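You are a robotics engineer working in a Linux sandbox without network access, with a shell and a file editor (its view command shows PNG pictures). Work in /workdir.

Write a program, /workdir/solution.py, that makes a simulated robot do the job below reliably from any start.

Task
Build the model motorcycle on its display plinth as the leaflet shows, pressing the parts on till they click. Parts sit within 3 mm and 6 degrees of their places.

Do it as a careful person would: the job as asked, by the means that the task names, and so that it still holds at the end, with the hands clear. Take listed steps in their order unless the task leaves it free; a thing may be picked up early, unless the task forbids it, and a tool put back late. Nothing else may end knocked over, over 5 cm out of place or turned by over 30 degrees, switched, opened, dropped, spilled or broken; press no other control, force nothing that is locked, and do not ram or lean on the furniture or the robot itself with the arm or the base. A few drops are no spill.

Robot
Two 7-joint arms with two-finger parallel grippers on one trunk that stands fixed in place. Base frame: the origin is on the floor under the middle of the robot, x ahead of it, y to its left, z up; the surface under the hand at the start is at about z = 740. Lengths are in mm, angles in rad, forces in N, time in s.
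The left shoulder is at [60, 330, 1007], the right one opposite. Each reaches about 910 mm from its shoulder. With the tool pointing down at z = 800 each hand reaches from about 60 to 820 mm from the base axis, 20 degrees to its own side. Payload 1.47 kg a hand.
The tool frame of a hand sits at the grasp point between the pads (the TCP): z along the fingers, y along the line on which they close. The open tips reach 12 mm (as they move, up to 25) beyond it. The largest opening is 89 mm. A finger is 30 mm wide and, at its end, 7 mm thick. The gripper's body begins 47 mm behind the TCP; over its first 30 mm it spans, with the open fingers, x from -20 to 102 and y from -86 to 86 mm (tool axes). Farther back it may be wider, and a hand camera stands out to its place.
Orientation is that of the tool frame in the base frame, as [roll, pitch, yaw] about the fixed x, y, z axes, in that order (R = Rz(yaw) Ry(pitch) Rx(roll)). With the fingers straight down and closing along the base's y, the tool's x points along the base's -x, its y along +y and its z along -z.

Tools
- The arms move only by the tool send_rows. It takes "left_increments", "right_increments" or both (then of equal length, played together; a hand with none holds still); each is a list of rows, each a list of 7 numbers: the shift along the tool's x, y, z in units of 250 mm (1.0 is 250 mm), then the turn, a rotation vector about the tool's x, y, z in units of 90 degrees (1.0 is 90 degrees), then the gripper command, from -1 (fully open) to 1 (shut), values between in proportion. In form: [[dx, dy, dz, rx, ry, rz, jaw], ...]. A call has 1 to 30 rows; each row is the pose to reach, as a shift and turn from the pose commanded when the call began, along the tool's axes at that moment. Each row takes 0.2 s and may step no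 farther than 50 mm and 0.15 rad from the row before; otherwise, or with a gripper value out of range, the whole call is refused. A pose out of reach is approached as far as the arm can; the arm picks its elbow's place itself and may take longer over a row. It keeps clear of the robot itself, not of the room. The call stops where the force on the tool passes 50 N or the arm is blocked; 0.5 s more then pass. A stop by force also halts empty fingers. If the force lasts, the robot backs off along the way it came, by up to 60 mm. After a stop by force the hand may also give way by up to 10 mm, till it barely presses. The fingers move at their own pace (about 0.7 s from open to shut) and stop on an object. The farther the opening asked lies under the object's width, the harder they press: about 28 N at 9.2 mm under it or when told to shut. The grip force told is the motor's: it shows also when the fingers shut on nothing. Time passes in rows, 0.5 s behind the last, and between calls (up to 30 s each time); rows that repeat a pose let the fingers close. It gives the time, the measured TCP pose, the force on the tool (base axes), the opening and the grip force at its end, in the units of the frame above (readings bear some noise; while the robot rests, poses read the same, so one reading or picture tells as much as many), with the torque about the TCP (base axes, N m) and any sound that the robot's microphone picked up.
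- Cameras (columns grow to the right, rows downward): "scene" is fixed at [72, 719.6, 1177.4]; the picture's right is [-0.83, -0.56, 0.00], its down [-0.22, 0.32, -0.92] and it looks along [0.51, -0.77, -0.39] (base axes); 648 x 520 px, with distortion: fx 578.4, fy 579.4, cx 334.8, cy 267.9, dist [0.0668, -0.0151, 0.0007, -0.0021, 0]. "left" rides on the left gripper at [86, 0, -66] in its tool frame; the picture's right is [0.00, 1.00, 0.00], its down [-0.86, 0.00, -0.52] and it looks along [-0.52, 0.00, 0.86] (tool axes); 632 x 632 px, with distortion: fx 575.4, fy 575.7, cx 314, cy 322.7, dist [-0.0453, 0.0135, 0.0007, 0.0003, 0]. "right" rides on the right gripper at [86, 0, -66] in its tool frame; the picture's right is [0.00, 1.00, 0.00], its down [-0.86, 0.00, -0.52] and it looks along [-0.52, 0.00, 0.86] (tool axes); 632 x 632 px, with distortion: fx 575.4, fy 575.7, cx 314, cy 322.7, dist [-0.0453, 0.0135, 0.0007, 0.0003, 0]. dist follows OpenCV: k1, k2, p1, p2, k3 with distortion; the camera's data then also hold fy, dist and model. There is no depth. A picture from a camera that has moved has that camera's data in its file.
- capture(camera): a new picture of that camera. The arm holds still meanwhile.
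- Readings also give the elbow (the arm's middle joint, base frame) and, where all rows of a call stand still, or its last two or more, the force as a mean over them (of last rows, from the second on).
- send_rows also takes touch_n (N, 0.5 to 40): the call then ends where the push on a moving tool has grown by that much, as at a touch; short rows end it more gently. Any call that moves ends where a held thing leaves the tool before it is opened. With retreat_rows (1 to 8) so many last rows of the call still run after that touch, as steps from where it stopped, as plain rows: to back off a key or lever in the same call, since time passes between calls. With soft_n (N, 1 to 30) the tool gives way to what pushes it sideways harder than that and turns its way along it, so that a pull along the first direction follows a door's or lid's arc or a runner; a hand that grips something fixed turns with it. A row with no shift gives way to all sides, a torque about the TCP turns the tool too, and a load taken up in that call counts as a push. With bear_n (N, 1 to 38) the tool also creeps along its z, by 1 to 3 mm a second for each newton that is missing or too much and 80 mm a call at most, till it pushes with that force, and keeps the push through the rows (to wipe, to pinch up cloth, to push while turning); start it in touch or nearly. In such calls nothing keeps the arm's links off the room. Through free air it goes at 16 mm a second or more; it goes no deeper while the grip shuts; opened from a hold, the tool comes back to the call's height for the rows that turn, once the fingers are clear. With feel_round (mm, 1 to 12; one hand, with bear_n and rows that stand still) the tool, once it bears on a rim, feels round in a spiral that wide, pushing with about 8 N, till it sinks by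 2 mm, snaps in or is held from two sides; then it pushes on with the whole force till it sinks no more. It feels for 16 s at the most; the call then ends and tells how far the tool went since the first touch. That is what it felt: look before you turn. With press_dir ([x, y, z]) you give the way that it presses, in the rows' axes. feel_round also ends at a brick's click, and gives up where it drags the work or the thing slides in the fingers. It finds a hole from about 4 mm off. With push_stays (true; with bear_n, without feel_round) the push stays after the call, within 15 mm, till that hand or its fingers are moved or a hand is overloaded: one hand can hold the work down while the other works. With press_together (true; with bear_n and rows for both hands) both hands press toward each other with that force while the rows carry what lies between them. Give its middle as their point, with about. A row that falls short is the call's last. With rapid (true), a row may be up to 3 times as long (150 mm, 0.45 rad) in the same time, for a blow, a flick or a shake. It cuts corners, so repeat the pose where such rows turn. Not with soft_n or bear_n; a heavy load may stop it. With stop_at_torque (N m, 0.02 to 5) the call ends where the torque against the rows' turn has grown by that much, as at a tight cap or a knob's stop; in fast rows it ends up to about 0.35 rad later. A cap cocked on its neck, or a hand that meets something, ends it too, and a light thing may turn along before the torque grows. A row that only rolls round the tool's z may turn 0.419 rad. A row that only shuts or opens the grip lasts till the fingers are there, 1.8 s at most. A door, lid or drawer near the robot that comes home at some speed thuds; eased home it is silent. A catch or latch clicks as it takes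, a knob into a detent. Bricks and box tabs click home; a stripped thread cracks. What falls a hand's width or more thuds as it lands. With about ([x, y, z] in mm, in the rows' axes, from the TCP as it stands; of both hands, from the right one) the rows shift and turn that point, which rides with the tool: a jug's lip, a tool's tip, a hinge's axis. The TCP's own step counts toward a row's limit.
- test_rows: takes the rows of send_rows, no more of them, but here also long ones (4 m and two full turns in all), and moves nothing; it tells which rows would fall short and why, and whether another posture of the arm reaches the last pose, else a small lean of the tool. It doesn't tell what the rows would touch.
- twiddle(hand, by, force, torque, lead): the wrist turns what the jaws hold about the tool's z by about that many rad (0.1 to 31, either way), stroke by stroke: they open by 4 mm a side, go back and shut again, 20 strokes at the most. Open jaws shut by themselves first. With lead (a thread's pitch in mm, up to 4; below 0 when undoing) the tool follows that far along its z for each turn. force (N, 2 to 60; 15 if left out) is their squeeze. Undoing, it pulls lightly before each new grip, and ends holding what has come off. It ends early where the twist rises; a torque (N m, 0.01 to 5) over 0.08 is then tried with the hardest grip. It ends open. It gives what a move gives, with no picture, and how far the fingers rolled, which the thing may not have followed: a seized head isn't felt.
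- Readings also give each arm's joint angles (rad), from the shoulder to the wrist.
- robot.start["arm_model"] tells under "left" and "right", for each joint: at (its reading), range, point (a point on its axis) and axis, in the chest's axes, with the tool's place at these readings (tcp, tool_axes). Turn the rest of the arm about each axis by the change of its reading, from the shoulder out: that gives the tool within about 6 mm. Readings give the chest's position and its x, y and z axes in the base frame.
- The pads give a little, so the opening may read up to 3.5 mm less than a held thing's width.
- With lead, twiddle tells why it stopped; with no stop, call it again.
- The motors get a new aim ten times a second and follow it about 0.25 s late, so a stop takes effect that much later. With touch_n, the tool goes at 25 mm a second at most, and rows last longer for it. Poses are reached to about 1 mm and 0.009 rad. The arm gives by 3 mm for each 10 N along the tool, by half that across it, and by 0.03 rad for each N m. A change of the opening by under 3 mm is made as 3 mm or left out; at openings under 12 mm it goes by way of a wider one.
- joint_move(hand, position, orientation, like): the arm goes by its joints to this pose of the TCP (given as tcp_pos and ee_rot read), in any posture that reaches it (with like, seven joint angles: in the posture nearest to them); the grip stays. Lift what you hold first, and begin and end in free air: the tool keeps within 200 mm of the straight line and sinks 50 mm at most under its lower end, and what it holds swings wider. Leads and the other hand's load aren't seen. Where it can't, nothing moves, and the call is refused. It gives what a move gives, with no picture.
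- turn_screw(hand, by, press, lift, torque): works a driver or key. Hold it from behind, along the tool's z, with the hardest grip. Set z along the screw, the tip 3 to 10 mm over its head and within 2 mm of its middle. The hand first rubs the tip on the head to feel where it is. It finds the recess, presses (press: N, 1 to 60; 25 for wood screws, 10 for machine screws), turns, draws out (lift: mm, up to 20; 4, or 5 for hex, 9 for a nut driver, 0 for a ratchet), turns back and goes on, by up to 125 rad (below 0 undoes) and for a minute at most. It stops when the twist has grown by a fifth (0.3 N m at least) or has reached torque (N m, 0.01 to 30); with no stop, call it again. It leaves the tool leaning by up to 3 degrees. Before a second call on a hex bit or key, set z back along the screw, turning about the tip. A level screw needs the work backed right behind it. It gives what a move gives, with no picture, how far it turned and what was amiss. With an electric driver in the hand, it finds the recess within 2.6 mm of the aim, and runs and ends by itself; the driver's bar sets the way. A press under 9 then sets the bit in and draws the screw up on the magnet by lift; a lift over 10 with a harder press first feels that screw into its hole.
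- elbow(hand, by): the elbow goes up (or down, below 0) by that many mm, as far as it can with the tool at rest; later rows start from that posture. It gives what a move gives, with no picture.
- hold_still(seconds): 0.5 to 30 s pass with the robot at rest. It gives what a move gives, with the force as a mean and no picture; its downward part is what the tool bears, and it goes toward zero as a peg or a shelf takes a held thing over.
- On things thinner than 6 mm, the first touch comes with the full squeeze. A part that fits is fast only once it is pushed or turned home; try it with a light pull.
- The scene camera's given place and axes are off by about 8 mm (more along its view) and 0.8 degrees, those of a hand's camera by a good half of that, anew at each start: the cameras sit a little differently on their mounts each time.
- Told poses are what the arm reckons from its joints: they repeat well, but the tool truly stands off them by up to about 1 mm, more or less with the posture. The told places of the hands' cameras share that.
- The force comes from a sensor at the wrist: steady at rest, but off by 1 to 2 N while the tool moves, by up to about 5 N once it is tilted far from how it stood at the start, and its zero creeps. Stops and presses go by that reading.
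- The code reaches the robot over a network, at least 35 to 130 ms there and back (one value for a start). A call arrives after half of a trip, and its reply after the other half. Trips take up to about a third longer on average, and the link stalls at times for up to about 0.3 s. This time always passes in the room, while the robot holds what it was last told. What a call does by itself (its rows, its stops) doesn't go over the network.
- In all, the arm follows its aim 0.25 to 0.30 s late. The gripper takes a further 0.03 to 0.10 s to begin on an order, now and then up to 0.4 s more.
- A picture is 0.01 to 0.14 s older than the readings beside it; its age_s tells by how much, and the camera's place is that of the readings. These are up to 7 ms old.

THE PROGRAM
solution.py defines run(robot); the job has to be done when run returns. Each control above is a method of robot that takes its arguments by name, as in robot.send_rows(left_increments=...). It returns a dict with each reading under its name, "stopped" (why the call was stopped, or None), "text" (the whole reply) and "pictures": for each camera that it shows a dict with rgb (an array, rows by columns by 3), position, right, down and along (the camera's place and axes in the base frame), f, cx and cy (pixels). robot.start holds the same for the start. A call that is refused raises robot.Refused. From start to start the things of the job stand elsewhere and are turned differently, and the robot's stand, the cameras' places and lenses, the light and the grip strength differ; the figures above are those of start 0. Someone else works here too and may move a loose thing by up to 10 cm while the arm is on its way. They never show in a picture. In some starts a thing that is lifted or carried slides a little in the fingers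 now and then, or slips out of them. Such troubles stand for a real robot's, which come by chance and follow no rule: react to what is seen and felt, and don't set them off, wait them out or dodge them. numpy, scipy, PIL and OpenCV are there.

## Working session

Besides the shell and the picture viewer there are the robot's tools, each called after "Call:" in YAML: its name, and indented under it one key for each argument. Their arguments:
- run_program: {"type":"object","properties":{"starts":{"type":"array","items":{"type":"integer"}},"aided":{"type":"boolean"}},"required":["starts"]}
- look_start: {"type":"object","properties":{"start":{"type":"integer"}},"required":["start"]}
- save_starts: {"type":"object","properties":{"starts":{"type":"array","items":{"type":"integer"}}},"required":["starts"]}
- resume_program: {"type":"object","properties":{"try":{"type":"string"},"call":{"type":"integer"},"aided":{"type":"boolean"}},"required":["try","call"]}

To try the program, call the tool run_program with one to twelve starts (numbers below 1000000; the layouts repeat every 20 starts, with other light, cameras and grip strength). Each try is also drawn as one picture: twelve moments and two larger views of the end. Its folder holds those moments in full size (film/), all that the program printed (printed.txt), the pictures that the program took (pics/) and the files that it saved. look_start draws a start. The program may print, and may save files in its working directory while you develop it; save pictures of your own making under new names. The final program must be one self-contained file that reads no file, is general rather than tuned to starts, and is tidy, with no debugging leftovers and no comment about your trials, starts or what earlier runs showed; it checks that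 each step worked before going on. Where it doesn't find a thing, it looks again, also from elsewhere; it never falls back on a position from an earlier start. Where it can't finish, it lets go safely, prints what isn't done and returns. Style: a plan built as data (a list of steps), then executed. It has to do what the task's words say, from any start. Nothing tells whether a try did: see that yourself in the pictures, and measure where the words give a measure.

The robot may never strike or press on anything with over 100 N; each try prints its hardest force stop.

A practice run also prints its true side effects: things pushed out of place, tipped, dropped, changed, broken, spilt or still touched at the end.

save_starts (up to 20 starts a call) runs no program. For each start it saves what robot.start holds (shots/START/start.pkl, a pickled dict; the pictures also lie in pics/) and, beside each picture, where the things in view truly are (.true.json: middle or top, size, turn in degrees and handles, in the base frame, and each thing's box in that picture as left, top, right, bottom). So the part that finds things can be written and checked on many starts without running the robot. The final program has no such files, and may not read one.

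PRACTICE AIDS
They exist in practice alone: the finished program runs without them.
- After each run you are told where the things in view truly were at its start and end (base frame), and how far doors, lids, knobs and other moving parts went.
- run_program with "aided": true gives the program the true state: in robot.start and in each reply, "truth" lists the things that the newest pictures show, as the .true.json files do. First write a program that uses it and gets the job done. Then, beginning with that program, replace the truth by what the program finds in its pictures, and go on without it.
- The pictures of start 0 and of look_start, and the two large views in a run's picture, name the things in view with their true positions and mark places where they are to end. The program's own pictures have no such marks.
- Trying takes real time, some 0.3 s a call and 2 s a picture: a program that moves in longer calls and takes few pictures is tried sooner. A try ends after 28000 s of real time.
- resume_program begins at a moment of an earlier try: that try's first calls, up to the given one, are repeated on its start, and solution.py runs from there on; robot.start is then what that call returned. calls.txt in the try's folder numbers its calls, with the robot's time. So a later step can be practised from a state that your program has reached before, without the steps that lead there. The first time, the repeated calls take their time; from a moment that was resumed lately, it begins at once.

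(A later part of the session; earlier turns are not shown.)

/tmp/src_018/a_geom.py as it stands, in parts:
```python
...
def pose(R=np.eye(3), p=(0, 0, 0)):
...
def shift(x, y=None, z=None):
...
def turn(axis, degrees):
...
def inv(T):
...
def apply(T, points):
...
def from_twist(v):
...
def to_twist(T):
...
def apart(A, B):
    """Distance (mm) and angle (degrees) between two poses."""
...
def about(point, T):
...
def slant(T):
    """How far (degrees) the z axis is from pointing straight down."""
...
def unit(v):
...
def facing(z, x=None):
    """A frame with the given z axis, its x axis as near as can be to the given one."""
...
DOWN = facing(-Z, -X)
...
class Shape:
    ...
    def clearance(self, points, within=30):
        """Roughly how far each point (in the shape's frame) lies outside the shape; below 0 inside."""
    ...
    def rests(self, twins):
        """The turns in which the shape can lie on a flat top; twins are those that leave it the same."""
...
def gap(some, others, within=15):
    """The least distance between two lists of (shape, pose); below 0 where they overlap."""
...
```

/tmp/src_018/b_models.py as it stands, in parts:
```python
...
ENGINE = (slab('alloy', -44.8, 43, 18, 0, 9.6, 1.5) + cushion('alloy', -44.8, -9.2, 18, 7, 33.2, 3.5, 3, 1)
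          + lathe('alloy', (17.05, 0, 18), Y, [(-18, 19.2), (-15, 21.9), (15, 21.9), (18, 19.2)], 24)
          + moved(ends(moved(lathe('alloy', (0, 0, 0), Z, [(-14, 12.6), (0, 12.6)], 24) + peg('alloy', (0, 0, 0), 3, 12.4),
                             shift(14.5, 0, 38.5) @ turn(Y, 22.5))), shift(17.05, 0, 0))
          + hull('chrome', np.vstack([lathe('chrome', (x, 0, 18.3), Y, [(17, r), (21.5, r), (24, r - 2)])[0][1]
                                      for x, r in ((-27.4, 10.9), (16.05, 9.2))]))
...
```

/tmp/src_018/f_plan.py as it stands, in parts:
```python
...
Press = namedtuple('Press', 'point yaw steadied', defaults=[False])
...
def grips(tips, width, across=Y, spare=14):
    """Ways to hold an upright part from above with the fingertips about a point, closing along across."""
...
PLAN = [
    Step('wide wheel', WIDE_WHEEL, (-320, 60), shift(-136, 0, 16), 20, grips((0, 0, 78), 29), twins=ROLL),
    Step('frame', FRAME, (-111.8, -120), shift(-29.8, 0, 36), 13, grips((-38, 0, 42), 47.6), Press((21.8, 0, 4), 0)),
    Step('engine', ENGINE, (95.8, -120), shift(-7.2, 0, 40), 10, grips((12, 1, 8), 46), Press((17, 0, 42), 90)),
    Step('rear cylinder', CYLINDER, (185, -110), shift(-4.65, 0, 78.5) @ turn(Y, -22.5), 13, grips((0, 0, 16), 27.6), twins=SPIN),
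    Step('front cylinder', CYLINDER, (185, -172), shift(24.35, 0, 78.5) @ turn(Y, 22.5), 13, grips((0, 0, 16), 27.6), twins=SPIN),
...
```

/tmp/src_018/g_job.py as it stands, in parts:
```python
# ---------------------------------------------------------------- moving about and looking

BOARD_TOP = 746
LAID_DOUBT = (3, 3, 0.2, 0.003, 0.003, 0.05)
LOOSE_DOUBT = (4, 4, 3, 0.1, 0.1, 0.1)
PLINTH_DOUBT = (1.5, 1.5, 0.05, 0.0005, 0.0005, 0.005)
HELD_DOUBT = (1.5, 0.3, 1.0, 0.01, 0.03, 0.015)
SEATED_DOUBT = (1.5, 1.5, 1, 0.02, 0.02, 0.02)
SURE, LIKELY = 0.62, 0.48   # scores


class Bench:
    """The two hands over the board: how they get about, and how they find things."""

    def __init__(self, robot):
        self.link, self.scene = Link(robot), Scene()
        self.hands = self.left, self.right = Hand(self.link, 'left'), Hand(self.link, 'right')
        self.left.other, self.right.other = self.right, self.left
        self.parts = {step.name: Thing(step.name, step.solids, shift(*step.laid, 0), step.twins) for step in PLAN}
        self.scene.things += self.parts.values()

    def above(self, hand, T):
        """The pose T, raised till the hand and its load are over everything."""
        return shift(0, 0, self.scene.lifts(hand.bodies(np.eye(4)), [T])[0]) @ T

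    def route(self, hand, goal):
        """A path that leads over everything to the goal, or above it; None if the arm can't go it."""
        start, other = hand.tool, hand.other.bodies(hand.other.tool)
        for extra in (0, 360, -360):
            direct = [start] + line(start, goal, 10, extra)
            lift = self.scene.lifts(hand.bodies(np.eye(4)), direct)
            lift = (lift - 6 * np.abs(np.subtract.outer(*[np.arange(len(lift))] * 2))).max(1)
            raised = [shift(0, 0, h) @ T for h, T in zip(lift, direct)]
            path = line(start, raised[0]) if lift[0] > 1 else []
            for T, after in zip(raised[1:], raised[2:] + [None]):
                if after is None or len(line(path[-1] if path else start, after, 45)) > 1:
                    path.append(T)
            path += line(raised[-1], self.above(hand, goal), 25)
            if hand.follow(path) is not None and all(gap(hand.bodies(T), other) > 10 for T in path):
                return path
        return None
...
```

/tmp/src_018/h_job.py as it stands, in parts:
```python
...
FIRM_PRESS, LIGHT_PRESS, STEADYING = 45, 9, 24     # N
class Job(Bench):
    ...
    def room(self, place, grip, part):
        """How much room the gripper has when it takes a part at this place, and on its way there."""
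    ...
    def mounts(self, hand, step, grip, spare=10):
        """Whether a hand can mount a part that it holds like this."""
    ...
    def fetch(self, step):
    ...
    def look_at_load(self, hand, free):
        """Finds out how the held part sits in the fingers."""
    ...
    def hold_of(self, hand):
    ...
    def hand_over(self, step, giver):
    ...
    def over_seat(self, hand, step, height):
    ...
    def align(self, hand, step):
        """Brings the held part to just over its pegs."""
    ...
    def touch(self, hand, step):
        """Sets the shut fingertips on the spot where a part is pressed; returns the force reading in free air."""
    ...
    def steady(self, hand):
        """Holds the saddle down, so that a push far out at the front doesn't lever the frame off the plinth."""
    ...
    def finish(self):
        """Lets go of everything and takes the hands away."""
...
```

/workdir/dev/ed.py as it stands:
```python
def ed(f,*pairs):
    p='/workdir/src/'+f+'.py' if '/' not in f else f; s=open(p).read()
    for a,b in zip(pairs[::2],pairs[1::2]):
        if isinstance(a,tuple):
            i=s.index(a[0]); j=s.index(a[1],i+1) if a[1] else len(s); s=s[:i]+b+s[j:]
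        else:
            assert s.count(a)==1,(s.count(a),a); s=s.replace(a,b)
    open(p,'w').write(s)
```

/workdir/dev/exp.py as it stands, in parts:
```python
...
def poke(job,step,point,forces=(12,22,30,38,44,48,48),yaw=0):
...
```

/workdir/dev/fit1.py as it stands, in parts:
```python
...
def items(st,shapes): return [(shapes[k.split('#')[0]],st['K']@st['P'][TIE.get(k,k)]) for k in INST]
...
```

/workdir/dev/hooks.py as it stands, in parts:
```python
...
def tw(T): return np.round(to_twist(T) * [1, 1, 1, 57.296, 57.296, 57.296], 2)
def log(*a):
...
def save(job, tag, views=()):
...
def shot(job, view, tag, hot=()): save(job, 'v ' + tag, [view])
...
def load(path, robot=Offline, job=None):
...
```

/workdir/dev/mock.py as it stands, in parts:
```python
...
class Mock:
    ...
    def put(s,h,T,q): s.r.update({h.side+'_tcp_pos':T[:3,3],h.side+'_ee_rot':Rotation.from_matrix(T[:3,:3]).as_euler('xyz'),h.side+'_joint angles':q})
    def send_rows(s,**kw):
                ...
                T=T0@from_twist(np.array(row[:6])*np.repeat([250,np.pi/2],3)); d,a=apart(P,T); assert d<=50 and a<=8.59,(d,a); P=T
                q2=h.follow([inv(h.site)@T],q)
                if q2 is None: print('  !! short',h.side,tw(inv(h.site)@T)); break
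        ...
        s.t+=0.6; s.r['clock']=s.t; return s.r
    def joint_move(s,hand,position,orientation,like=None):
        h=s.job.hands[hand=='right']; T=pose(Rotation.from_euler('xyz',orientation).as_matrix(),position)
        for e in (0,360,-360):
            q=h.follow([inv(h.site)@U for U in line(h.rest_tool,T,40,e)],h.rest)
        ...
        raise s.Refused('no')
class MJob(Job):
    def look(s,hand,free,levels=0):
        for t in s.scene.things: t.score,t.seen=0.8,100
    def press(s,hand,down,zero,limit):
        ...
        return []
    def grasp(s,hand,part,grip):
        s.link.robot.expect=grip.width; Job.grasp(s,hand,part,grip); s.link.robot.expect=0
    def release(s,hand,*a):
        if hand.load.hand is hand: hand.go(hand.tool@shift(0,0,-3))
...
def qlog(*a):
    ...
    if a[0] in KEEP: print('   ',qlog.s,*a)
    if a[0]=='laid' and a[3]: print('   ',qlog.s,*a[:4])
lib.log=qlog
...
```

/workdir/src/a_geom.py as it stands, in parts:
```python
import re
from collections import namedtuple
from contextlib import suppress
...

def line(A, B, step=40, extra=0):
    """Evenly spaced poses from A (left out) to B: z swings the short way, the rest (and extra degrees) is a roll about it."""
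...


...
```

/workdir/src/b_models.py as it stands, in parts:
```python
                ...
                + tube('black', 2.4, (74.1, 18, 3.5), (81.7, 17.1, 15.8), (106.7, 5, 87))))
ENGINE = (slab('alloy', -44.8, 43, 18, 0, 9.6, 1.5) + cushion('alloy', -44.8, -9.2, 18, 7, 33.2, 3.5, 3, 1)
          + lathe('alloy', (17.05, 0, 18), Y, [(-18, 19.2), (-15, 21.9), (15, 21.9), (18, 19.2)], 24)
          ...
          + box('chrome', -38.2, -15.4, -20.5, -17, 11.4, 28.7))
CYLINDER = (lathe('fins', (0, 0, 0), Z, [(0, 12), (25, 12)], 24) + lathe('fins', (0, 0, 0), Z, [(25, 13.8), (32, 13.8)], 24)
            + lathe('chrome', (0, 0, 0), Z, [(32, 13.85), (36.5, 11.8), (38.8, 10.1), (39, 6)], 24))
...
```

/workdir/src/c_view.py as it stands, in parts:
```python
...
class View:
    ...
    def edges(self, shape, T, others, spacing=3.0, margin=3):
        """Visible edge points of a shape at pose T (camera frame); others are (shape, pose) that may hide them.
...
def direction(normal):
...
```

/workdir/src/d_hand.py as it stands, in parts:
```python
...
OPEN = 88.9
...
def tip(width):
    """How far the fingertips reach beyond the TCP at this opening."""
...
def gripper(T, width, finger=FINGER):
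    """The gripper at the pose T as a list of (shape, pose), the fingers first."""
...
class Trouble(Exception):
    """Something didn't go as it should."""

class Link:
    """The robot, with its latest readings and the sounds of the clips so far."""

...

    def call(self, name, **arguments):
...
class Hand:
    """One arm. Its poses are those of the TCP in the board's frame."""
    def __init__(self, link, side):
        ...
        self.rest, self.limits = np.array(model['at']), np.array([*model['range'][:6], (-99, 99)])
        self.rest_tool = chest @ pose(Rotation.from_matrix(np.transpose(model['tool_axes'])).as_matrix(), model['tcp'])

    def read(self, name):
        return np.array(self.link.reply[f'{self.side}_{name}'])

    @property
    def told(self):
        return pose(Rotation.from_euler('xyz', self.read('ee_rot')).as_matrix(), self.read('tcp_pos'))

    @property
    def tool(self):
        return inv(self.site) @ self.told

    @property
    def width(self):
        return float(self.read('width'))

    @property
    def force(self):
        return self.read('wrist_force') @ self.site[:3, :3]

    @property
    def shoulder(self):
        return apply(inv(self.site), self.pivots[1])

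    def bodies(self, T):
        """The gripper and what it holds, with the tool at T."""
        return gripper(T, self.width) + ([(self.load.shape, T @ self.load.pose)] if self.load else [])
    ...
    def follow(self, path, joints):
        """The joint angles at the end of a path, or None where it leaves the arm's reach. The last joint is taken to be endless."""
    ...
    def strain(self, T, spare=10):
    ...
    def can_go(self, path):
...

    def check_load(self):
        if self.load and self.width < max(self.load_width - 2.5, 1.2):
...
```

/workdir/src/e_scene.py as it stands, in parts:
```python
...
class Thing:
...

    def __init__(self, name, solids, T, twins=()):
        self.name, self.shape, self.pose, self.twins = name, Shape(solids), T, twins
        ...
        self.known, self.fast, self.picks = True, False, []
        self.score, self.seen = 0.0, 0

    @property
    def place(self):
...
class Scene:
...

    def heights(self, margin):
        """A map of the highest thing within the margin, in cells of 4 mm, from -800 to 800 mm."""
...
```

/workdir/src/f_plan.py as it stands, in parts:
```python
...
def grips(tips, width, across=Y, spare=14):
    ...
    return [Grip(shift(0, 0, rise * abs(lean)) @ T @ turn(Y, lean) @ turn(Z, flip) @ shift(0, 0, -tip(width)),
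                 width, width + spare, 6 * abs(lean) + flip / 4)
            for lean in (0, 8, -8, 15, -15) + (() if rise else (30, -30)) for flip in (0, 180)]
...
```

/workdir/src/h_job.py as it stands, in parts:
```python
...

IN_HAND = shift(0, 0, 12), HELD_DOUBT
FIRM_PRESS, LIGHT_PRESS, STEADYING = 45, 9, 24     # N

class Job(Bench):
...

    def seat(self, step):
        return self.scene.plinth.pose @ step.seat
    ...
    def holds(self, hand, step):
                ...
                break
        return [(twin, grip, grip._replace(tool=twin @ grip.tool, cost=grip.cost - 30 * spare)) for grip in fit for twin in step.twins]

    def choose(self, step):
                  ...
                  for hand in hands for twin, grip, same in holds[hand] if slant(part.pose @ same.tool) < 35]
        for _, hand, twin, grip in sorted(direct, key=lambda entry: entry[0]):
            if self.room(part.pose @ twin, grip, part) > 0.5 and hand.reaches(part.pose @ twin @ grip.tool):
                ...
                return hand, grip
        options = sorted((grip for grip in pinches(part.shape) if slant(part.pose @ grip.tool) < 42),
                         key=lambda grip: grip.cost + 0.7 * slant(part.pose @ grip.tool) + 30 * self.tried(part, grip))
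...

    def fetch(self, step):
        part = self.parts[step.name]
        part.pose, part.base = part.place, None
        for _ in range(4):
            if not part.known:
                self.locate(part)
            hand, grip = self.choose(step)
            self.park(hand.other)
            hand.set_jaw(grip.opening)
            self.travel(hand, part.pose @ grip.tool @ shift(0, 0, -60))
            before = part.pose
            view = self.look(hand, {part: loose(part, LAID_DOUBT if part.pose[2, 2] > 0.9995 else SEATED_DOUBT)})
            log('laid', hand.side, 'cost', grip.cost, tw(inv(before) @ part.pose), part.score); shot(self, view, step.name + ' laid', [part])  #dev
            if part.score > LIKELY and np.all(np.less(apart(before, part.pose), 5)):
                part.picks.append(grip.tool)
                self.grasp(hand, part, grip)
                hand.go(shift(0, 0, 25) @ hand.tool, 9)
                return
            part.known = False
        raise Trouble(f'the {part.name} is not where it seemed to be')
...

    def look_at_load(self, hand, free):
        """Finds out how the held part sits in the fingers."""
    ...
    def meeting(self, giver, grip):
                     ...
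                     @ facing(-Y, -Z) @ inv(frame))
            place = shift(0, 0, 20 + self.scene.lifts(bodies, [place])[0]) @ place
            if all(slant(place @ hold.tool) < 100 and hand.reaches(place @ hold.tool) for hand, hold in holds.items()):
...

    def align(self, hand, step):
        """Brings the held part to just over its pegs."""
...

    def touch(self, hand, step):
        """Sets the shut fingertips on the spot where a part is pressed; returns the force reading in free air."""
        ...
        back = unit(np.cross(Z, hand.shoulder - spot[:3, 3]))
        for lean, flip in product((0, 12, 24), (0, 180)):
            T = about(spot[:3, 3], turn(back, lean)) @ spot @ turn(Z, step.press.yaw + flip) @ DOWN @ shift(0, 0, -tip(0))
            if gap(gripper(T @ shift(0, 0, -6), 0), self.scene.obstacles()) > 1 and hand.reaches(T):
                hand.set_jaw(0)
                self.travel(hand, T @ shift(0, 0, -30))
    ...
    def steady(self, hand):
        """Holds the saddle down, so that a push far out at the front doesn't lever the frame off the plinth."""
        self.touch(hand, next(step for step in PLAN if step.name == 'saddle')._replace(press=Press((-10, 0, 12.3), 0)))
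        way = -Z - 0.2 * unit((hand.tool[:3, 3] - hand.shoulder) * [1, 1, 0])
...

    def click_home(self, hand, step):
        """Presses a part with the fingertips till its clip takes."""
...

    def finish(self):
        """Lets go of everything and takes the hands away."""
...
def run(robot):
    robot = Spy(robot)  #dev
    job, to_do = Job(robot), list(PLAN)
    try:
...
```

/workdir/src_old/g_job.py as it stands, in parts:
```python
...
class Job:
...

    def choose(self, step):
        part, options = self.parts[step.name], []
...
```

```bash
cd /workdir/dev && cat > e.py <<'EOF'
from ed import ed
ed('e_scene',
'''    @property
    def middle(self):
        return apply(self.place, self.shape.middle)
''','''    @property
    def middle(self):
        return apply(self.place, self.shape.middle)

    def turns(self, anyhow):
        """The ways in which the thing may lie: on a flat top, or anyhow."""
        step = np.clip(500 / self.shape.radius, *((14, 22) if anyhow else (2, 12)))
        tilts = [np.eye(4)] + self.shape.rests(self.twins)
        if anyhow:
            z, ups = np.linspace(1, -1, int(41000 / step ** 2)), [Z]
            angle = 2.4 * np.arange(len(z))
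            for up in np.c_[np.sqrt(1 - z * z) * np.cos(angle), np.sqrt(1 - z * z) * np.sin(angle), z]:
                if (np.array(self.twins)[:, :3, :3] @ up @ np.transpose(ups)).max() < np.cos(np.radians(0.7 * step)):
                    ups.append(up)
            tilts += [inv(facing(up)) for up in ups]
        return [turn(Z, a) @ T for T in tilts for a in np.arange(0, 360, step)]


def loose(thing, doubt):
    """The freedom of a thing to shift, and to turn about its middle."""
    return shift(apply(thing.pose, thing.shape.middle)), doubt
''','twins=())','twins=(np.eye(4),))',
'''    def heights(self, margin):''','''    def credible(self, thing, views, maps):
        """Whether a thing can be where it seems: resting on something, inside nothing, and with edges of its own."""
        body, others = [(thing.shape, thing.pose)], self.obstacles(thing)
        points = apply(thing.pose, thing.shape.cloud)
        if (gap(body, self.floors) < -3.5 or gap(body, self.floors + others) > 3.5 or thing.middle[1] > 160
                or sum((shape.clearance(apply(inv(T), points), 2) < -2.5).mean() for shape, T in others) > 0.04):
            return False
        own = []
        for view, evidence in zip(views, maps):
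            covers = self.covers(view, self.in_view(view))
            _, pixels, normal, _ = view.edges(thing.shape, inv(camera(view)) @ thing.pose, covers)
            own += list(evidence[direction(normal), pixels[:, 1].astype(int), pixels[:, 0].astype(int)] != 0)
        return sum(own) > 20 + 0.25 * len(own)

    def heights(self, margin):''')
ed('b_models',"""ENGINE = (slab""","""ENGINE = (slab""",'''CYLINDER = (''','''ENGINE = [(paint, np.maximum(points, (-99, -99, 0))) for paint, points in ENGINE]
CYLINDER = (''')
open('/workdir/src/g_job.py','w').write('''# ---------------------------------------------------------------- moving about and looking

BOARD_TOP = 746
LAID_DOUBT = (3, 3, 0.2, 0.003, 0.003, 0.05)
LOOSE_DOUBT = (6, 6, 6, 0.15, 0.15, 0.15)
PLINTH_DOUBT = (1.5, 1.5, 0.05, 0.0005, 0.0005, 0.005)
SEATED_DOUBT = (1.5, 1.5, 1, 0.02, 0.02, 0.02)
SURE, LIKELY, MAYBE, ABSENT = 0.72, 0.52, 0.42, 0.3     # scores


class Bench:
    """The two hands over the board: how they get about, and how they find things."""

    def __init__(self, robot):
        self.link, self.scene = Link(robot), Scene()
        self.hands = self.left, self.right = Hand(self.link, 'left'), Hand(self.link, 'right')
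        self.left.other, self.right.other = self.right, self.left
        self.parts = {step.name: Thing(step.name, step.solids, shift(*step.laid, 0), step.twins) for step in PLAN}
        self.scene.things += self.parts.values()

    # ------------------------------------------------------------ getting about

    def route(self, hand, goal):
        """A path that leads over everything to the goal, or above it; None if the arm can't go it."""
        start, other = hand.tool, hand.other.bodies(hand.other.tool)
        lowest = 20 if all(thing.known for thing in self.scene.things) else 115
        joints = hand.follow(line(start, goal), hand.read('joint angles'))
        extras = sorted((0, 360, -360), key=lambda extra: abs(extra + (0 if joints is None else hand.spin * np.degrees(joints[6]))))
        for clear, extra in product((30, 15) if hand.load else (15,), extras):
            direct = [start] + line(start, goal, 10, extra)
            need = (self.scene.lifts(hand.bodies(np.eye(4)), direct, 14, lowest) + clear).clip(0)
            lift = (need - 6 * np.abs(np.subtract.outer(*[np.arange(len(need))] * 2))).max(1)
            raised = [shift(0, 0, h) @ T for h, T in zip(lift, direct)]
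            path = line(start, raised[0]) if lift[0] > 1 else []
            for T, after in zip(raised[1:], raised[2:] + [None]):
                if after is None or len(line(path[-1] if path else start, after, 45)) > 1:
                    path.append(T)
            path += line(raised[-1], shift(0, 0, need[-1]) @ goal, 25)
            if all(gap(hand.bodies(T), other) > 10 for T in path) and hand.can_go(path):
                return path
        return None

    def travel(self, hand, goal):
        """Goes to the goal, or as far above it as things demand: straight, or by way of an easy posture."""
        easy = inv(hand.site) @ shift(400, hand.sign * 300, BOARD_TOP + 280) @ facing(-Z, X)
        for detour in (None, easy, pose(goal[:3, :3], easy[:3, 3]), 'by the joints'):
            if detour is not None: log('swing', hand.side, tw(goal), isinstance(detour, str))  #dev
            if isinstance(detour, str):
                hand.unwind(easy)
            elif detour is not None:
                self.take_route(hand, detour)
            if self.take_route(hand, goal):
                return
        raise Trouble(f'the {hand.side} hand does not get to where it is needed')

    def take_route(self, hand, goal):
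        path = self.route(hand, goal)
        if path and 'force' in (hand.send(path) or ''):
            raise Trouble(f'the {hand.side} hand met something on its way')
        return bool(path) and near(hand.tool, path[-1], 4, 4)

    def approach(self, hand, goal, back):
        """Goes from above to the goal, the last stretch along the tool and feeling its way."""
        if hand.go(goal @ shift(0, 0, -back), 18) or hand.go(goal, 5, touch_n=6) and apart(hand.tool, goal)[0] > 2.5:
            raise Trouble(f'the {hand.side} hand touched something too early')

    def withdraw(self, hand, back=55):
        hand.go(hand.tool @ shift(0, 0, -back), 15)

    def park(self, hand):
        """Takes a hand out of the other's way, with its fingers down."""
        if hand.sign * hand.told[1, 3] < 400 or hand.tool[2, 3] < 230:
            spot = apply(inv(hand.site), (360, hand.sign * 440, BOARD_TOP + 260))
            self.travel(hand, shift(spot) @ facing(-Z, hand.tool[:3, 0] + 0.5 * Y))

    def aim(self, hand, point, distance, R):
        """The tool's pose, turned as R, from which the camera looks at a point."""
        return shift(point - apply(R @ hand.mount, (0, 0, distance))) @ R

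    # ------------------------------------------------------------ looking

    def look(self, hand, free, view=None):
        """Takes a picture, fits the free things to it and corrects the hand's idea of its own place."""
        view, things = view or hand.view(), self.scene.things
        self.scene.fit([view], {}, COARSE[1:])
        self.scene.fit([view], free, COARSE[1:], only=[thing for thing in things if thing in free or thing.base in free])
        hand.site = view.told @ inv(camera(view) @ inv(hand.mount))
        return view

    def views_of(self, point, distance, count=3):
        """Pictures of a point from several sides."""
        hand = min(self.hands, key=lambda hand: np.linalg.norm(point - hand.shoulder) + 300 * bool(hand.load))
        self.park(hand.other)
        if not hand.load:
            hand.set_jaw(OPEN)
        views, yaw = [], np.degrees(np.arctan2(-hand.tool[1, 0], -hand.tool[0, 0]))
        for by, lean in ((0, 25), (0, -10), (80, 10), (-80, 10), (140, 0), (-140, 0), (70, 30), (-70, 30), (180, 25), (0, 40)):
            R = turn(Z, yaw + by) @ turn(Y, lean) @ DOWN
            goals = [self.aim(hand, point, distance + farther, R) for farther in range(0, 200, 20)]
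            lifts = self.scene.lifts(hand.bodies(np.eye(4)), goals) + 15
            if len(views) < count and self.take_route(hand, goals[lifts.clip(0).argmin()]):
                views.append(hand.view())
        if views:
            self.scene.fit(views, {})
        return views

    def find_board(self, hand):
        """Finds the plinth, and by it the board: in the first picture, or else from other places."""
        scene = self.scene
        for spot in (None, (380, 100), (380, -60), (460, 220), (300, 100)):
            if spot:
                hand.other.go(inv(hand.other.site) @ shift(340, -hand.sign * 440, BOARD_TOP + 330) @ DOWN)
                hand.go(inv(hand.site) @ shift(spot[0], hand.sign * spot[1], BOARD_TOP + 330) @ DOWN)
            view = hand.view(None if spot else self.link.robot.start['pictures'][hand.side])
            for thing in scene.things:
                thing.known = False
            starts = [shift(570, 0, BOARD_TOP) @ turn(Z, a) for a in range(-120, -59, 2)]
            hand.site = hand.mean_site = scene.search([view], scene.plinth.shape, starts, (200, 320, 0), 3)[0]
            for thing in scene.things:
                thing.known = True
            scene.fit([view], {}, COARSE, calibrate=True, only=scene.things[:2])
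            log('board', hand.side, spot, tw(hand.site), scene.plinth.score, scene.plinth.seen, scene.board.score)  #dev
            if scene.plinth.score > MAYBE:
                return view
            hand.site, hand.mean_site, hand.mount = np.eye(4), np.eye(4), hand.told_mount
        raise Trouble('the plinth is not to be seen')

    def calibrate(self, hand, view):
        """Looks at the hand's half of the board from several sides, to learn how the camera sits and what is where."""
        scene, views = self.scene, [view]
        centre = hand.shoulder[0].clip(-170, 170)
        for x, yaw, lean in ((centre, 90, 30), (-hand.sign * 330, 90, 0), (centre, 180, 0), (-hand.sign * 330, 240, 20), (centre, 270, 0)):
            goal = self.aim(hand, np.array([x, -75, 20]), 300, turn(Z, 90 + hand.sign * yaw) @ turn(Y, lean) @ DOWN)
            while not self.take_route(hand, goal) and apart(goal, hand.tool)[0] > 30:
                goal = shift(30 * unit(hand.tool[:3, 3] - goal[:3, 3])) @ goal
            views.append(hand.view())
            scene.fit(views, {}, COARSE[1:], calibrate=True, only=scene.things[:2])
        scene.fit(views, {part: loose(part, (0.5, 0.5, 0.1, 0.001, 0.001, 0.01)) for part in self.parts.values()}, calibrate=True)
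        log('cal', hand.side, tw(inv(hand.told_mount) @ hand.mount), tw(hand.site))  #dev
        return views

    def survey(self):
        first = [self.find_board(hand) for hand in self.hands]
        views = []
        for hand, view in reversed(list(zip(self.hands, first))):
            self.park(hand.other)
            views += self.calibrate(hand, view)
        self.scene.fit(views, {}, FINE[-1:])
        log('survey', {p.name: round(float(p.score), 2) for p in self.parts.values() if p.score < 0.7}); save(self, 'cal', views)  #dev
        for part in self.parts.values():
            part.known = part.score > LIKELY

    def notice_missing(self, things):
        """Checks that the last picture showed those of the things that it should have shown."""
        missing = [thing for thing in things if thing.seen > 40 and thing.score < ABSENT and not thing.hand and not thing.fast]
        for thing in missing:
            thing.pose, thing.base, thing.known = thing.place, None, False
        if missing:
            raise Trouble(f'the {missing[0].name} is no longer where it was')

    def best_fit(self, views, thing, starts, freedom, valid=lambda: True):
        """Fits a thing from several starting poses and keeps the best; returns its score."""
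        results, only = [(0, thing.pose)], [other for other in self.scene.things if thing in (other, other.base)]
        thing.known = True
        for thing.pose in starts:
            self.scene.fit(views, {thing: freedom()}, COARSE, doubt=np.zeros(6), only=only)
            if thing.score > results[-1][0] and valid():
                results.append((thing.score, thing.pose))
        thing.score, thing.pose = results[-1]
        return thing.score

    def recognise(self, views, thing, spot, half, anyhow):
        """Puts a thing where it fits the pictures best, within half of the spot; returns its score."""
        scene, shape, thing.known = self.scene, thing.shape, False
        rise = scene.heights(half + shape.radius / 2)[tuple((spot[:2] / 4 + 200).astype(int))].clip(10, 170) / 2 if anyhow else 0
        starts = [shift(*(spot - apply(T, shape.middle))[:2], rise - 3 - apply(T, shape.vertices)[:, 2].min()) @ T
                  for T in thing.turns(anyhow) if thing is not scene.plinth or T[2, 2] > 0.999]
        cell = max(half / 40, 2, shape.radius / 12 if anyhow else min(4, shape.radius / 25))
        found = scene.search(views, shape, starts, (half, half, max(rise, 3)), cell, 30 if anyhow else 12)
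        maps = [scene.unexplained(view, 1) for view in views]
        self.best_fit(views, thing, found, lambda: loose(thing, LOOSE_DOUBT), lambda: scene.credible(thing, views, maps))
        log('recognise', thing.name, half, anyhow, len(starts), thing.score, thing.middle, thing.pose[2, :3])  #dev
        thing.known = thing.score > MAYBE
        return thing.score

    def locate(self, thing):
        """Looks for a thing that isn't where it was: first about there, then farther and farther away. A find is checked from near."""
        last = thing.middle * [1, 1, 0]
        spots = [last] + sorted(map(np.array, product(range(-480, 481, 240), (-180, 50), [0])), key=lambda spot: np.linalg.norm(spot - last))
        for spot, ways in [(last, (False, True))] + [(spot, [anyhow]) for anyhow in (False, True) for spot in spots[1:]]:
            views = self.views_of(spot + 20 * Z, 340)
            save(self, 'locate ' + thing.name, views)  #dev
            for anyhow in ways:
                if len(views) > 1 and self.recognise(views, thing, spot, 140, anyhow) > MAYBE:
                    find = thing.middle
                    close = self.views_of(find, 140 + 1.4 * thing.shape.radius) or views
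                    save(self, 'close ' + thing.name, close)  #dev
                    if self.recognise(close, thing, find, 14, False) > SURE or self.recognise(close, thing, find, 14, True) > LIKELY + 0.05:
                        shot(self, close[0], 'found ' + thing.name, [thing])  #dev
                        return
                thing.known = False
        raise Stuck(f'the {thing.name} is nowhere to be seen')


''')
ed('a_geom','''def line(A, B''','''def near(A, B, distance, degrees):
    return bool(np.all(np.less(apart(A, B), (distance, degrees))))


def line(A, B''')
ed('d_hand','''class Link:''','''class Stuck(Exception):
    """The job can't go on."""


class Link:''',
'''model['tcp'])
''','''model['tcp'])
        self.spin = np.sign(self.axes[6] @ self.rest_tool[:3, 2])
''',
'''    def check_load(self):''','''    def unwind(self, T):
        """Rises, and goes to T by the joints, into the plainest posture."""
        self.go(shift(0, 0, max(0, 330 - self.tool[2, 3])) @ self.tool)
        like = self.follow(line(inv(self.site) @ self.rest_tool, T), self.rest)
        like = self.rest if like is None else np.r_[like[:6], np.angle(np.exp(1j * like[6]))]
        T = self.site @ T
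        self.link.call('joint_move', hand=self.side, position=T[:3, 3].tolist(), like=like.tolist(),
                       orientation=Rotation.from_matrix(T[:3, :3]).as_euler('xyz').tolist())
        self.check_load()

    def check_load(self):''')

ed('h_job',
('IN_HAND = ','FIRM_PRESS, L'),'''BETWEEN_PADS = shift(0, 0, 15)
HELD_DOUBT = (0.4, 0.3, 0.3, 0.006, 0.006, 0.008)
SLID_DOUBT = (4, 0.7, 4, 0.1, 0.15, 0.1)
''',
('''        return [(twin, grip, grip._replace(''','''    def choose('''),'''        costs = [grip.cost + hand.strain(self.seat(step) @ grip.tool, spare) - 30 * spare for grip in fit]
        return [(twin, grip, grip._replace(tool=twin @ grip.tool, cost=cost)) for grip, cost in zip(fit, costs) for twin in step.twins]

''',
('''        for _, hand, twin, grip in sorted(direct''','''        options = sorted('''),'''        best = np.inf,
        for cost, hand, twin, grip in sorted(direct, key=lambda entry: entry[0]):
            if cost < best[0] and self.room(part.pose @ twin, grip, part) > 0.5:
                cost += hand.strain(part.pose @ twin @ grip.tool) / 2
                best = (cost, hand, twin, grip) if cost < best[0] else best
        if best[0] < np.inf:
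            _, hand, twin, grip = best
            part.pose = part.pose @ twin
            return hand, grip
''',
('''    def fetch(''','''    def grasp('''),'''    def fetch(self, step):
        part = self.parts[step.name]
        hand, grip = self.choose(step)
        self.park(hand.other)
        hand.set_jaw(grip.opening)
        self.travel(hand, part.pose @ grip.tool @ shift(0, 0, -60))
        before = part.pose
        view = self.look(hand, {part: loose(part, LAID_DOUBT if part.pose[2, 2] > 0.99999 else SEATED_DOUBT)})
        log('laid', hand.side, 'cost', grip.cost, tw(inv(before) @ part.pose), part.score); shot(self, view, step.name + ' laid', [part])  #dev
        if part.score < MAYBE or not near(before @ shift(part.shape.middle), part.pose @ shift(part.shape.middle), 4, 6):
            part.pose, part.known = before, False
            raise Trouble(f'the {part.name} is not where it seemed to be')
        self.notice_missing(self.parts.values())
        part.picks.append(grip.tool)
        self.grasp(hand, part, grip)
        hand.go(shift(0, 0, 25) @ hand.tool, 9)
        self.look_at_load(hand, {})

''',
('''    def look_at_load(''','''    def release('''),'''    def look_at_load(self, hand, free, thorough=False):
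        """Finds out how the held part sits in the fingers: about as before, or else slid and turned."""
        part = hand.load
        before = part.pose
        view = self.look(hand, {part: (BETWEEN_PADS, HELD_DOUBT), **free})
        if part.score < SURE or thorough or not near(before, part.pose, 1.5, 1.5):
            held, score, step = part.pose, part.score, np.clip(200 / part.shape.radius, 2.5, 8)
            starts = [shift(0, 0, 10) @ BETWEEN_PADS @ turn(axis, a) @ inv(BETWEEN_PADS) @ before
                      for axis, most in ((Y, 80), (X, 24), (Z, 24)) for a in np.arange(-most, most + 1, step)]
            part.known = False
            found = self.scene.search([view], part.shape, starts, (18, 3, 24), 1.5, 10, hand.tool)
            if self.best_fit([view], part, [held] + found, lambda: (BETWEEN_PADS, SLID_DOUBT)) < score + 0.07:
                part.pose = held
            log('slid?', score, part.score, tw(inv(BETWEEN_PADS) @ part.pose @ inv(before) @ BETWEEN_PADS))  #dev
            self.look(hand, {part: (BETWEEN_PADS, np.divide(HELD_DOUBT, 5)), **free}, view)
        log('inhand', tw(part.pose @ inv(before)), part.score, 'plinth', tw(self.scene.plinth.pose)[[0, 1, 5]], self.scene.plinth.score); shot(self, view, part.name)  #dev
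        if part.score < MAYBE:
            part.pose = before
            self.put_down(hand)
            raise Trouble(f'it is not clear how the {part.name} sat in the fingers')

    def put_down(self, hand):
        """Lays what the hand holds on a free spot of the board."""
        bodies, places = hand.bodies(np.eye(4)), []
        for yaw in (0, 90):
            T = turn(Z, yaw) @ facing(-Z, hand.tool[:3, 0])
            low = min(apply(T @ U, shape.vertices)[:, 2].min() for shape, U in bodies)
            middle = apply(T @ hand.load.pose, hand.load.shape.middle)
            places += [shift(x - middle[0], y - middle[1], -low) @ T for x in range(-380, 381, 20) for y in range(-170, 51, 20)]
        costs = sum(weight * self.scene.lifts(bodies, places, margin).clip(0, 8) for weight, margin in ((400, 8), (60, 20), (25, 40)))
        costs += [sum(apart(T, hand.tool)) for T in places]
        goal = next(places[k] for k in np.argsort(costs) if hand.reaches(places[k]))
        self.travel(hand, goal)
        hand.go(shift(0, 0, -15) @ goal, 5, touch_n=3)
        self.release(hand).known = False

''',
"20 + self.scene.lifts(bodies, [place])[0]","max(0, 35 + self.scene.lifts(bodies, [place])[0])",
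('''    def align(''','''    def touch('''),'''    def align(self, hand, step, missed):
        """Brings the held part to just over its pegs."""
        plinth, clear = self.scene.plinth, step.depth + (10 if step.depth < 10 else 4)
        self.travel(hand, self.over_seat(hand, step, 35))
        for k in range(5):
            self.look_at_load(hand, {plinth: loose(plinth, PLINTH_DOUBT)}, missed)
            self.check_plinth()
            goal = self.over_seat(hand, step, clear)
            log('at', tw(inv(self.seat(step)) @ hand.load.place))  #dev
            if k and near(hand.tool, goal, 2.5, 2.5):
                break
            if not self.mounts(hand, step, self.hold_of(hand), 0):
                raise Trouble(f'the {step.name} has slid too far in the fingers')
            aside = to_twist(inv(self.seat(step) @ shift(np.multiply(step.way, 25))) @ hand.load.place)
            if np.linalg.norm(aside[:2]) > 12 or np.linalg.norm(aside[3:]) > 0.07:
                self.travel(hand, self.over_seat(hand, step, 35))
            if hand.go(goal, 14):
                raise Trouble(f'the {step.name} met something on its way down')
        hand.go(self.over_seat(hand, step, step.depth + 2), 8)

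    def insert(self, hand, step, missed):
        """Lowers the part onto its pegs and presses it as far as the grip allows."""
        part, down = hand.load, -self.seat(step)[:3, 2]
        zero, heard = hand.force, len(self.link.sounds)

        def offset():
            log('height', tw(inv(self.seat(step)) @ part.place), hand.force - zero)  #dev
            return (inv(self.seat(step)) @ part.place)[:3, 3]

        offset()  #dev
        hand.send(line(hand.tool, self.over_seat(hand, step, 0), 4) + [shift(3 * down) @ self.over_seat(hand, step, 0)], touch_n=4)
        if offset()[2] > 1.5 or not step.press:
            self.press(hand, down, zero, LIGHT_PRESS)
        for limit in (LIGHT_PRESS + 3, LIGHT_PRESS + 6):
            if 2.8 < offset()[2] < min(step.depth - 1, 12):
                self.press(hand, down, zero, limit)
        if missed and offset()[2] > 3.2:
            self.press(hand, down, zero, 0)
            hand.send([hand.tool] * 3, bear_n=10, feel_round=2.5, press_dir=(down @ hand.tool[:3, :3]).tolist())
        if np.any(offset() * np.r_[np.sign(offset()[:2]), 1] > 3.2) and len(self.link.sounds) == heard:
            hand.go(shift(-20 * down) @ hand.tool, 8)
            part.misses += 1
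            raise Trouble(f'the {step.name} missed its pegs')
        if step.press and not step.press.steadied and len(self.link.sounds) == heard:
            self.press(hand, down, zero, float(hand.read('finger_force')))
        self.press(hand, down, zero, 0)
        self.release(hand, step.grips[0].opening - step.grips[0].width)
        part.pose, part.base = step.seat, self.scene.plinth
        part.fast = self.link.sounds[heard:].count('snap') > self.link.sounds[heard:].count('pop')

    def check_plinth(self):
        """Checks that the last picture showed the plinth, and what is on it, in place."""
        plinth = self.scene.plinth
        things = [thing for thing in self.scene.things if plinth in (thing, thing.base)]
        if sum(thing.score * thing.seen for thing in things) < MAYBE * sum(thing.seen for thing in things):
            plinth.known = False
            raise Trouble('the plinth is no longer where it was')
        self.notice_missing(things[1:])

    def inspect(self, hand, step):
        """Makes sure by sight that a part sits in its place."""
        part, plinth = self.parts[step.name], self.scene.plinth
        view = self.look(hand, {part: loose(part, SEATED_DOUBT), plinth: loose(plinth, PLINTH_DOUBT)})
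        log('after', tw(inv(step.seat) @ part.pose), part.score, 'plinth', tw(plinth.pose)[[0, 1, 5]]); shot(self, view, step.name + ' after', [part])  #dev
        if not part.fast and (part.score < LIKELY or not self.sits(step)):
            part.pose, part.base, part.known = part.place, None, False
            raise Trouble(f'the {step.name} does not sit in its place')
        part.pose = step.seat

    def sits(self, step):
        """Whether a part was last seen on its pegs; one with a clip may still stand a little high and askew."""
        part = self.parts[step.name]
        middle = shift(part.shape.middle)
        return any(near(self.seat(step) @ middle, part.place @ twin @ middle, *((4.5, 9) if step.press else (2.8, 9 if len(step.twins) > 2 else 6)))
                   for twin in step.twins)

''',
('''        for lean, flip in product(''','''                hand.set_jaw(0)'''),'''        poses = [about(spot[:3, 3], turn(back, lean)) @ spot @ turn(Z, step.press.yaw + flip) @ DOWN @ shift(0, 0, -tip(0))
                 for lean, flip in product((0, 12, 24), (0, 180))]
        for T in sorted(poses, key=lambda T: 20 * slant(T) + hand.strain(T)):
            if (gap(gripper(T @ shift(0, 0, -6), 0), self.scene.obstacles()) > 1 and hand.reaches(T)
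                    and gap(gripper(T, 0), hand.other.bodies(hand.other.tool)) > 10):
''',"Press((-10, 0, 12.3), 0)","Press((-10, 0, 12.3), 90)",
('''    def click_home(''','''    def finish('''),'''    def poke(self, step):
        """Presses a part with the fingertips, as hard as a clip may need; tells whether one clicked."""
        spot = apply(self.seat(step), step.press.point)
        hand = self.right if step.press.steadied else min(self.hands, key=lambda hand: np.linalg.norm(spot - hand.shoulder))
        self.park(hand.other)
        zero = self.touch(hand, step)
        if step.press.steadied:
            self.steady(hand.other)
        sounds = self.press(hand, -Z, zero, FIRM_PRESS)
        self.withdraw(hand, 70)
        if step.press.steadied:
            self.withdraw(hand.other, 70)
        return 'snap' in sounds

    def click_home(self, step):
        part = self.parts[step.name]
        part.fast = self.poke(step)
        part.pokes += 1
        if not part.fast:
            part.pose, part.base, part.known = part.place, None, False
            raise Trouble(f'the {step.name} has not clicked')

    def mend_clip(self):
        """After a clip has sprung open: presses the parts again, from the top down, till it takes."""
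        for step in reversed(PLAN):
            with suppress(Trouble):
                if self.parts[step.name].fast and self.poke(step):
                    return
        self.doubts.append('a clip sprang open and was not heard to take again')

    # ------------------------------------------------------------ step by step

    def to_do(self):
        return [step for step, part in zip(PLAN, self.parts.values())
                if not part.base or step.press and not part.fast and part.pokes < 3]

    def carry_out(self, step):
        part = self.parts[step.name]
        for hand in self.hands:
            if hand.load and hand.load is not part:
                self.put_down(hand)
        if not part.base:
            if part.hand and part.misses == 4:
                part.misses += 1
                self.put_down(part.hand)
                return
            if not part.hand:
                self.fetch(step)
            for _ in range(3):
                if not self.mounts(part.hand, step, self.hold_of(part.hand), 0):
                    self.hand_over(step, part.hand)
            hand = part.hand
            self.park(hand.other)
            self.align(hand, step, part.misses > 0)
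            self.insert(hand, step, part.misses > 0)
            self.inspect(hand, step)
        if step.press and not part.fast:
            self.click_home(step)

    def find_missing(self):
        """Finds what isn't known; a part that turns out to be on its pegs counts as put there."""
        for thing in sorted(self.scene.things, key=lambda thing: -thing.shape.radius):
            if not thing.known:
                self.locate(thing)
        for step, part in zip(PLAN, self.parts.values()):
            if not part.hand and not part.base and self.sits(step):
                part.pose, part.base = step.seat, self.scene.plinth

    def recover(self):
        """Gets the hands into free air after something has gone wrong."""
        for hand in sorted(self.hands, key=lambda hand: bool(hand.load)):
            if gap(hand.bodies(hand.tool), self.scene.obstacles() + self.scene.floors + hand.other.bodies(hand.other.tool)) < 10:
                with suppress(Trouble):
                    self.withdraw(hand)

    def build(self):
        setbacks = Counter()
        while self.to_do():
            try:
                self.find_missing()
                for step in self.to_do()[:1]:
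                    log('#####', step.name, setbacks[step.name])  #dev
                    self.carry_out(step)
                    save(self, step.name)  #dev
            except Trouble as trouble:
                log('TROUBLE', trouble)  #dev
                self.recover()
                setbacks.update(step.name for step in self.to_do()[:1])
                if max(setbacks.values(), default=0) > 9:
                    raise Stuck(trouble) from trouble
            if self.link.sounds[-1:] == ['pop']:
                self.link.sounds.append('')
                self.mend_clip()

''',
'''    def seat(self, step):''','''    def __init__(self, robot):
        super().__init__(robot)
        self.doubts = []

    def seat(self, step):''',
('''    job, to_do = Job''',None),'''    job = Job(robot)
    try:
        job.survey()
        job.build()
    except (Trouble, Stuck) as trouble:
        job.doubts.append(str(trouble))
    job.finish()
    job.doubts += [f'the {step.name} is not on' if not part.base else f'the {step.name} was not heard to click'
                   for step, part in zip(PLAN, job.parts.values()) if not part.base or step.press and not part.fast]
    print('Not done: ' + '; '.join(job.doubts) if job.doubts else 'The motorcycle is built.')
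''')
ed('e_scene','self.score, self.seen = 0.0, 0\n\n','self.score = self.seen = self.misses = self.pokes = 0\n\n')
ed('a_geom','import namedtuple','import Counter, namedtuple')
ed('f_plan','flip / 4','flip / 9')
ed('/workdir/dev/mock.py','''    def joint_move(''','''    def walk(s,h,T,q):
        q=h.follow([inv(h.site)@T],q)
        return None if q is None or abs(q[6])>3.1 else q
    def test_rows(s,**kw):
        (k,rows),=kw.items(); assert len(rows)<=30; h=s.job.hands[k[0]=='r']; P=T0=h.told; q=h.read('joint angles')
        for row in rows:
            T=T0@from_twist(np.array(row[:6])*np.repeat([250,np.pi/2],3))
            for U in line(P,T,51):
                q=s.walk(h,U,q)
                if q is None: s.why=tw(inv(h.site)@U); return dict(text='fall short')
            P=T
        return dict(text='ok')
    def joint_move(''','q2=h.follow([inv(h.site)@T],q)','q2=s.walk(h,T,q)',
('''        for e in (0,360''','''class MJob'''),'''        s.r=dict(s.r,stopped=None); s.put(h,T,np.array(like)); return s.r
''','levels=0','view=0',"    if a[0]=='laid' and a[3]:","    if a[0]=='laid' and a[3]>20:","        t0=m.t\n","        t0=m.t; qlog.s=s.name\n")
EOF
python e.py;  (python mock.py 0 2 3 4 5 6 7 8 9 10 > /tmp/m1.txt 2>&1 &  python mock.py 1 11 12 13 14 15 16 17 18 19 > /tmp/m2.txt 2>&1; wait); cat /tmp/m1.txt /tmp/m2.txt | cut -c1-160 | head -90
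```

```text
layout 0 [655.01   2.67 -84.  ]
    rear cylinder laid left cost 68.0
    backbone laid right cost 110.0
    tank laid left cost 110.0
    fork laid right cost 90.0
    lamp laid right cost 48.0
    handlebar laid right cost 90.0
  time 409 cpu 21
layout 2 [ 583.98 -140.08  -93.  ]
    fork swing left [-76.     0.   185.26 127.28 127.28   0.  ] False
  time 385 cpu 18
layout 3 [ 598.02 -178.02  -92.  ]
    left pannier laid left cost 48.0
  time 390 cpu 19
layout 4 [594.01 -10.33 -84.  ]
    fork swing left [-76.     0.   185.26 127.28 127.28   0.  ] False
  time 384 cpu 18
layout 5 [577.93  36.36 -89.  ]
    fork swing left [-76.     0.   185.26 127.28 127.28   0.  ] False
  time 397 cpu 18
layout 6 [561.93 -20.64 -89.  ]
    fork swing left [-76.     0.   185.26 127.28 127.28   0.  ] False
  time 389 cpu 18
layout 7 [558.5   -2.95 -86.  ]
    fork swing left [-76.     0.   185.26 127.28 127.28   0.  ] False
  time 383 cpu 17
layout 8 [595.28  51.35 -85.  ]
    fork swing left [-76.     0.   185.26 127.28 127.28   0.  ] False
  time 392 cpu 18
layout 9 [ 511.  -104.8  -90. ]
    fork swing left [-76.     0.   185.26 127.28 127.28   0.  ] False
  time 383 cpu 18
layout 10 [ 584.93 -118.64  -89.  ]
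    fork swing left [-76.     0.   185.26 127.28 127.28   0.  ] False
  time 384 cpu 18
layout 1 [ 560.5  -114.95  -86.  ]
    fork swing left [-76.     0.   185.26 127.28 127.28   0.  ] False
  time 381 cpu 17
layout 11 [481.93  21.36 -89.  ]
    fork swing left [-76.     0.   185.26 127.28 127.28   0.  ] False
  time 383 cpu 17
layout 12 [570.28  -8.65 -85.  ]
    fork swing left [-76.     0.   185.26 127.28 127.28   0.  ] False
  time 393 cpu 17
layout 13 [619.71  -7.98 -83.  ]
    rear cylinder laid right cost 48.0
    rear cylinder swing right [-30.37  -0.   149.62  -0.   165.5    0.  ] False
    backbone laid right cost 48.0
    tank laid right cost 48.0
    fork swing left [-76.     0.   185.26 127.28 127.28   0.  ] False
  time 399 cpu 20
layout 14 [581.5   81.05 -86.  ]
    fork swing left [-76.     0.   185.26 127.28 127.28   0.  ] False
  time 415 cpu 18
layout 15 [609.5  -16.95 -86.  ]
    rear cylinder laid right cost 48.0
    fork swing left [-76.     0.   185.26 127.28 127.28   0.  ] False
  time 391 cpu 18
layout 16 [507.98 -12.08 -93.  ]
    fork swing left [-76.     0.   185.26 127.28 127.28   0.  ] False
  time 392 cpu 18
layout 17 [559.83 -27.44 -88.  ]
    fork swing left [-76.     0.   185.26 127.28 127.28   0.  ] False
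  time 390 cpu 17
layout 18 [611.28 -28.65 -85.  ]
    rear cylinder laid right cost 48.0
    fork swing left [-76.     0.   185.26 127.28 127.28   0.  ] False
  time 386 cpu 18
layout 19 [ 572.79 -143.09  -95.  ]
    fork swing left [-76.     0.   185.26 127.28 127.28   0.  ] False
  time 397 cpu 19
```

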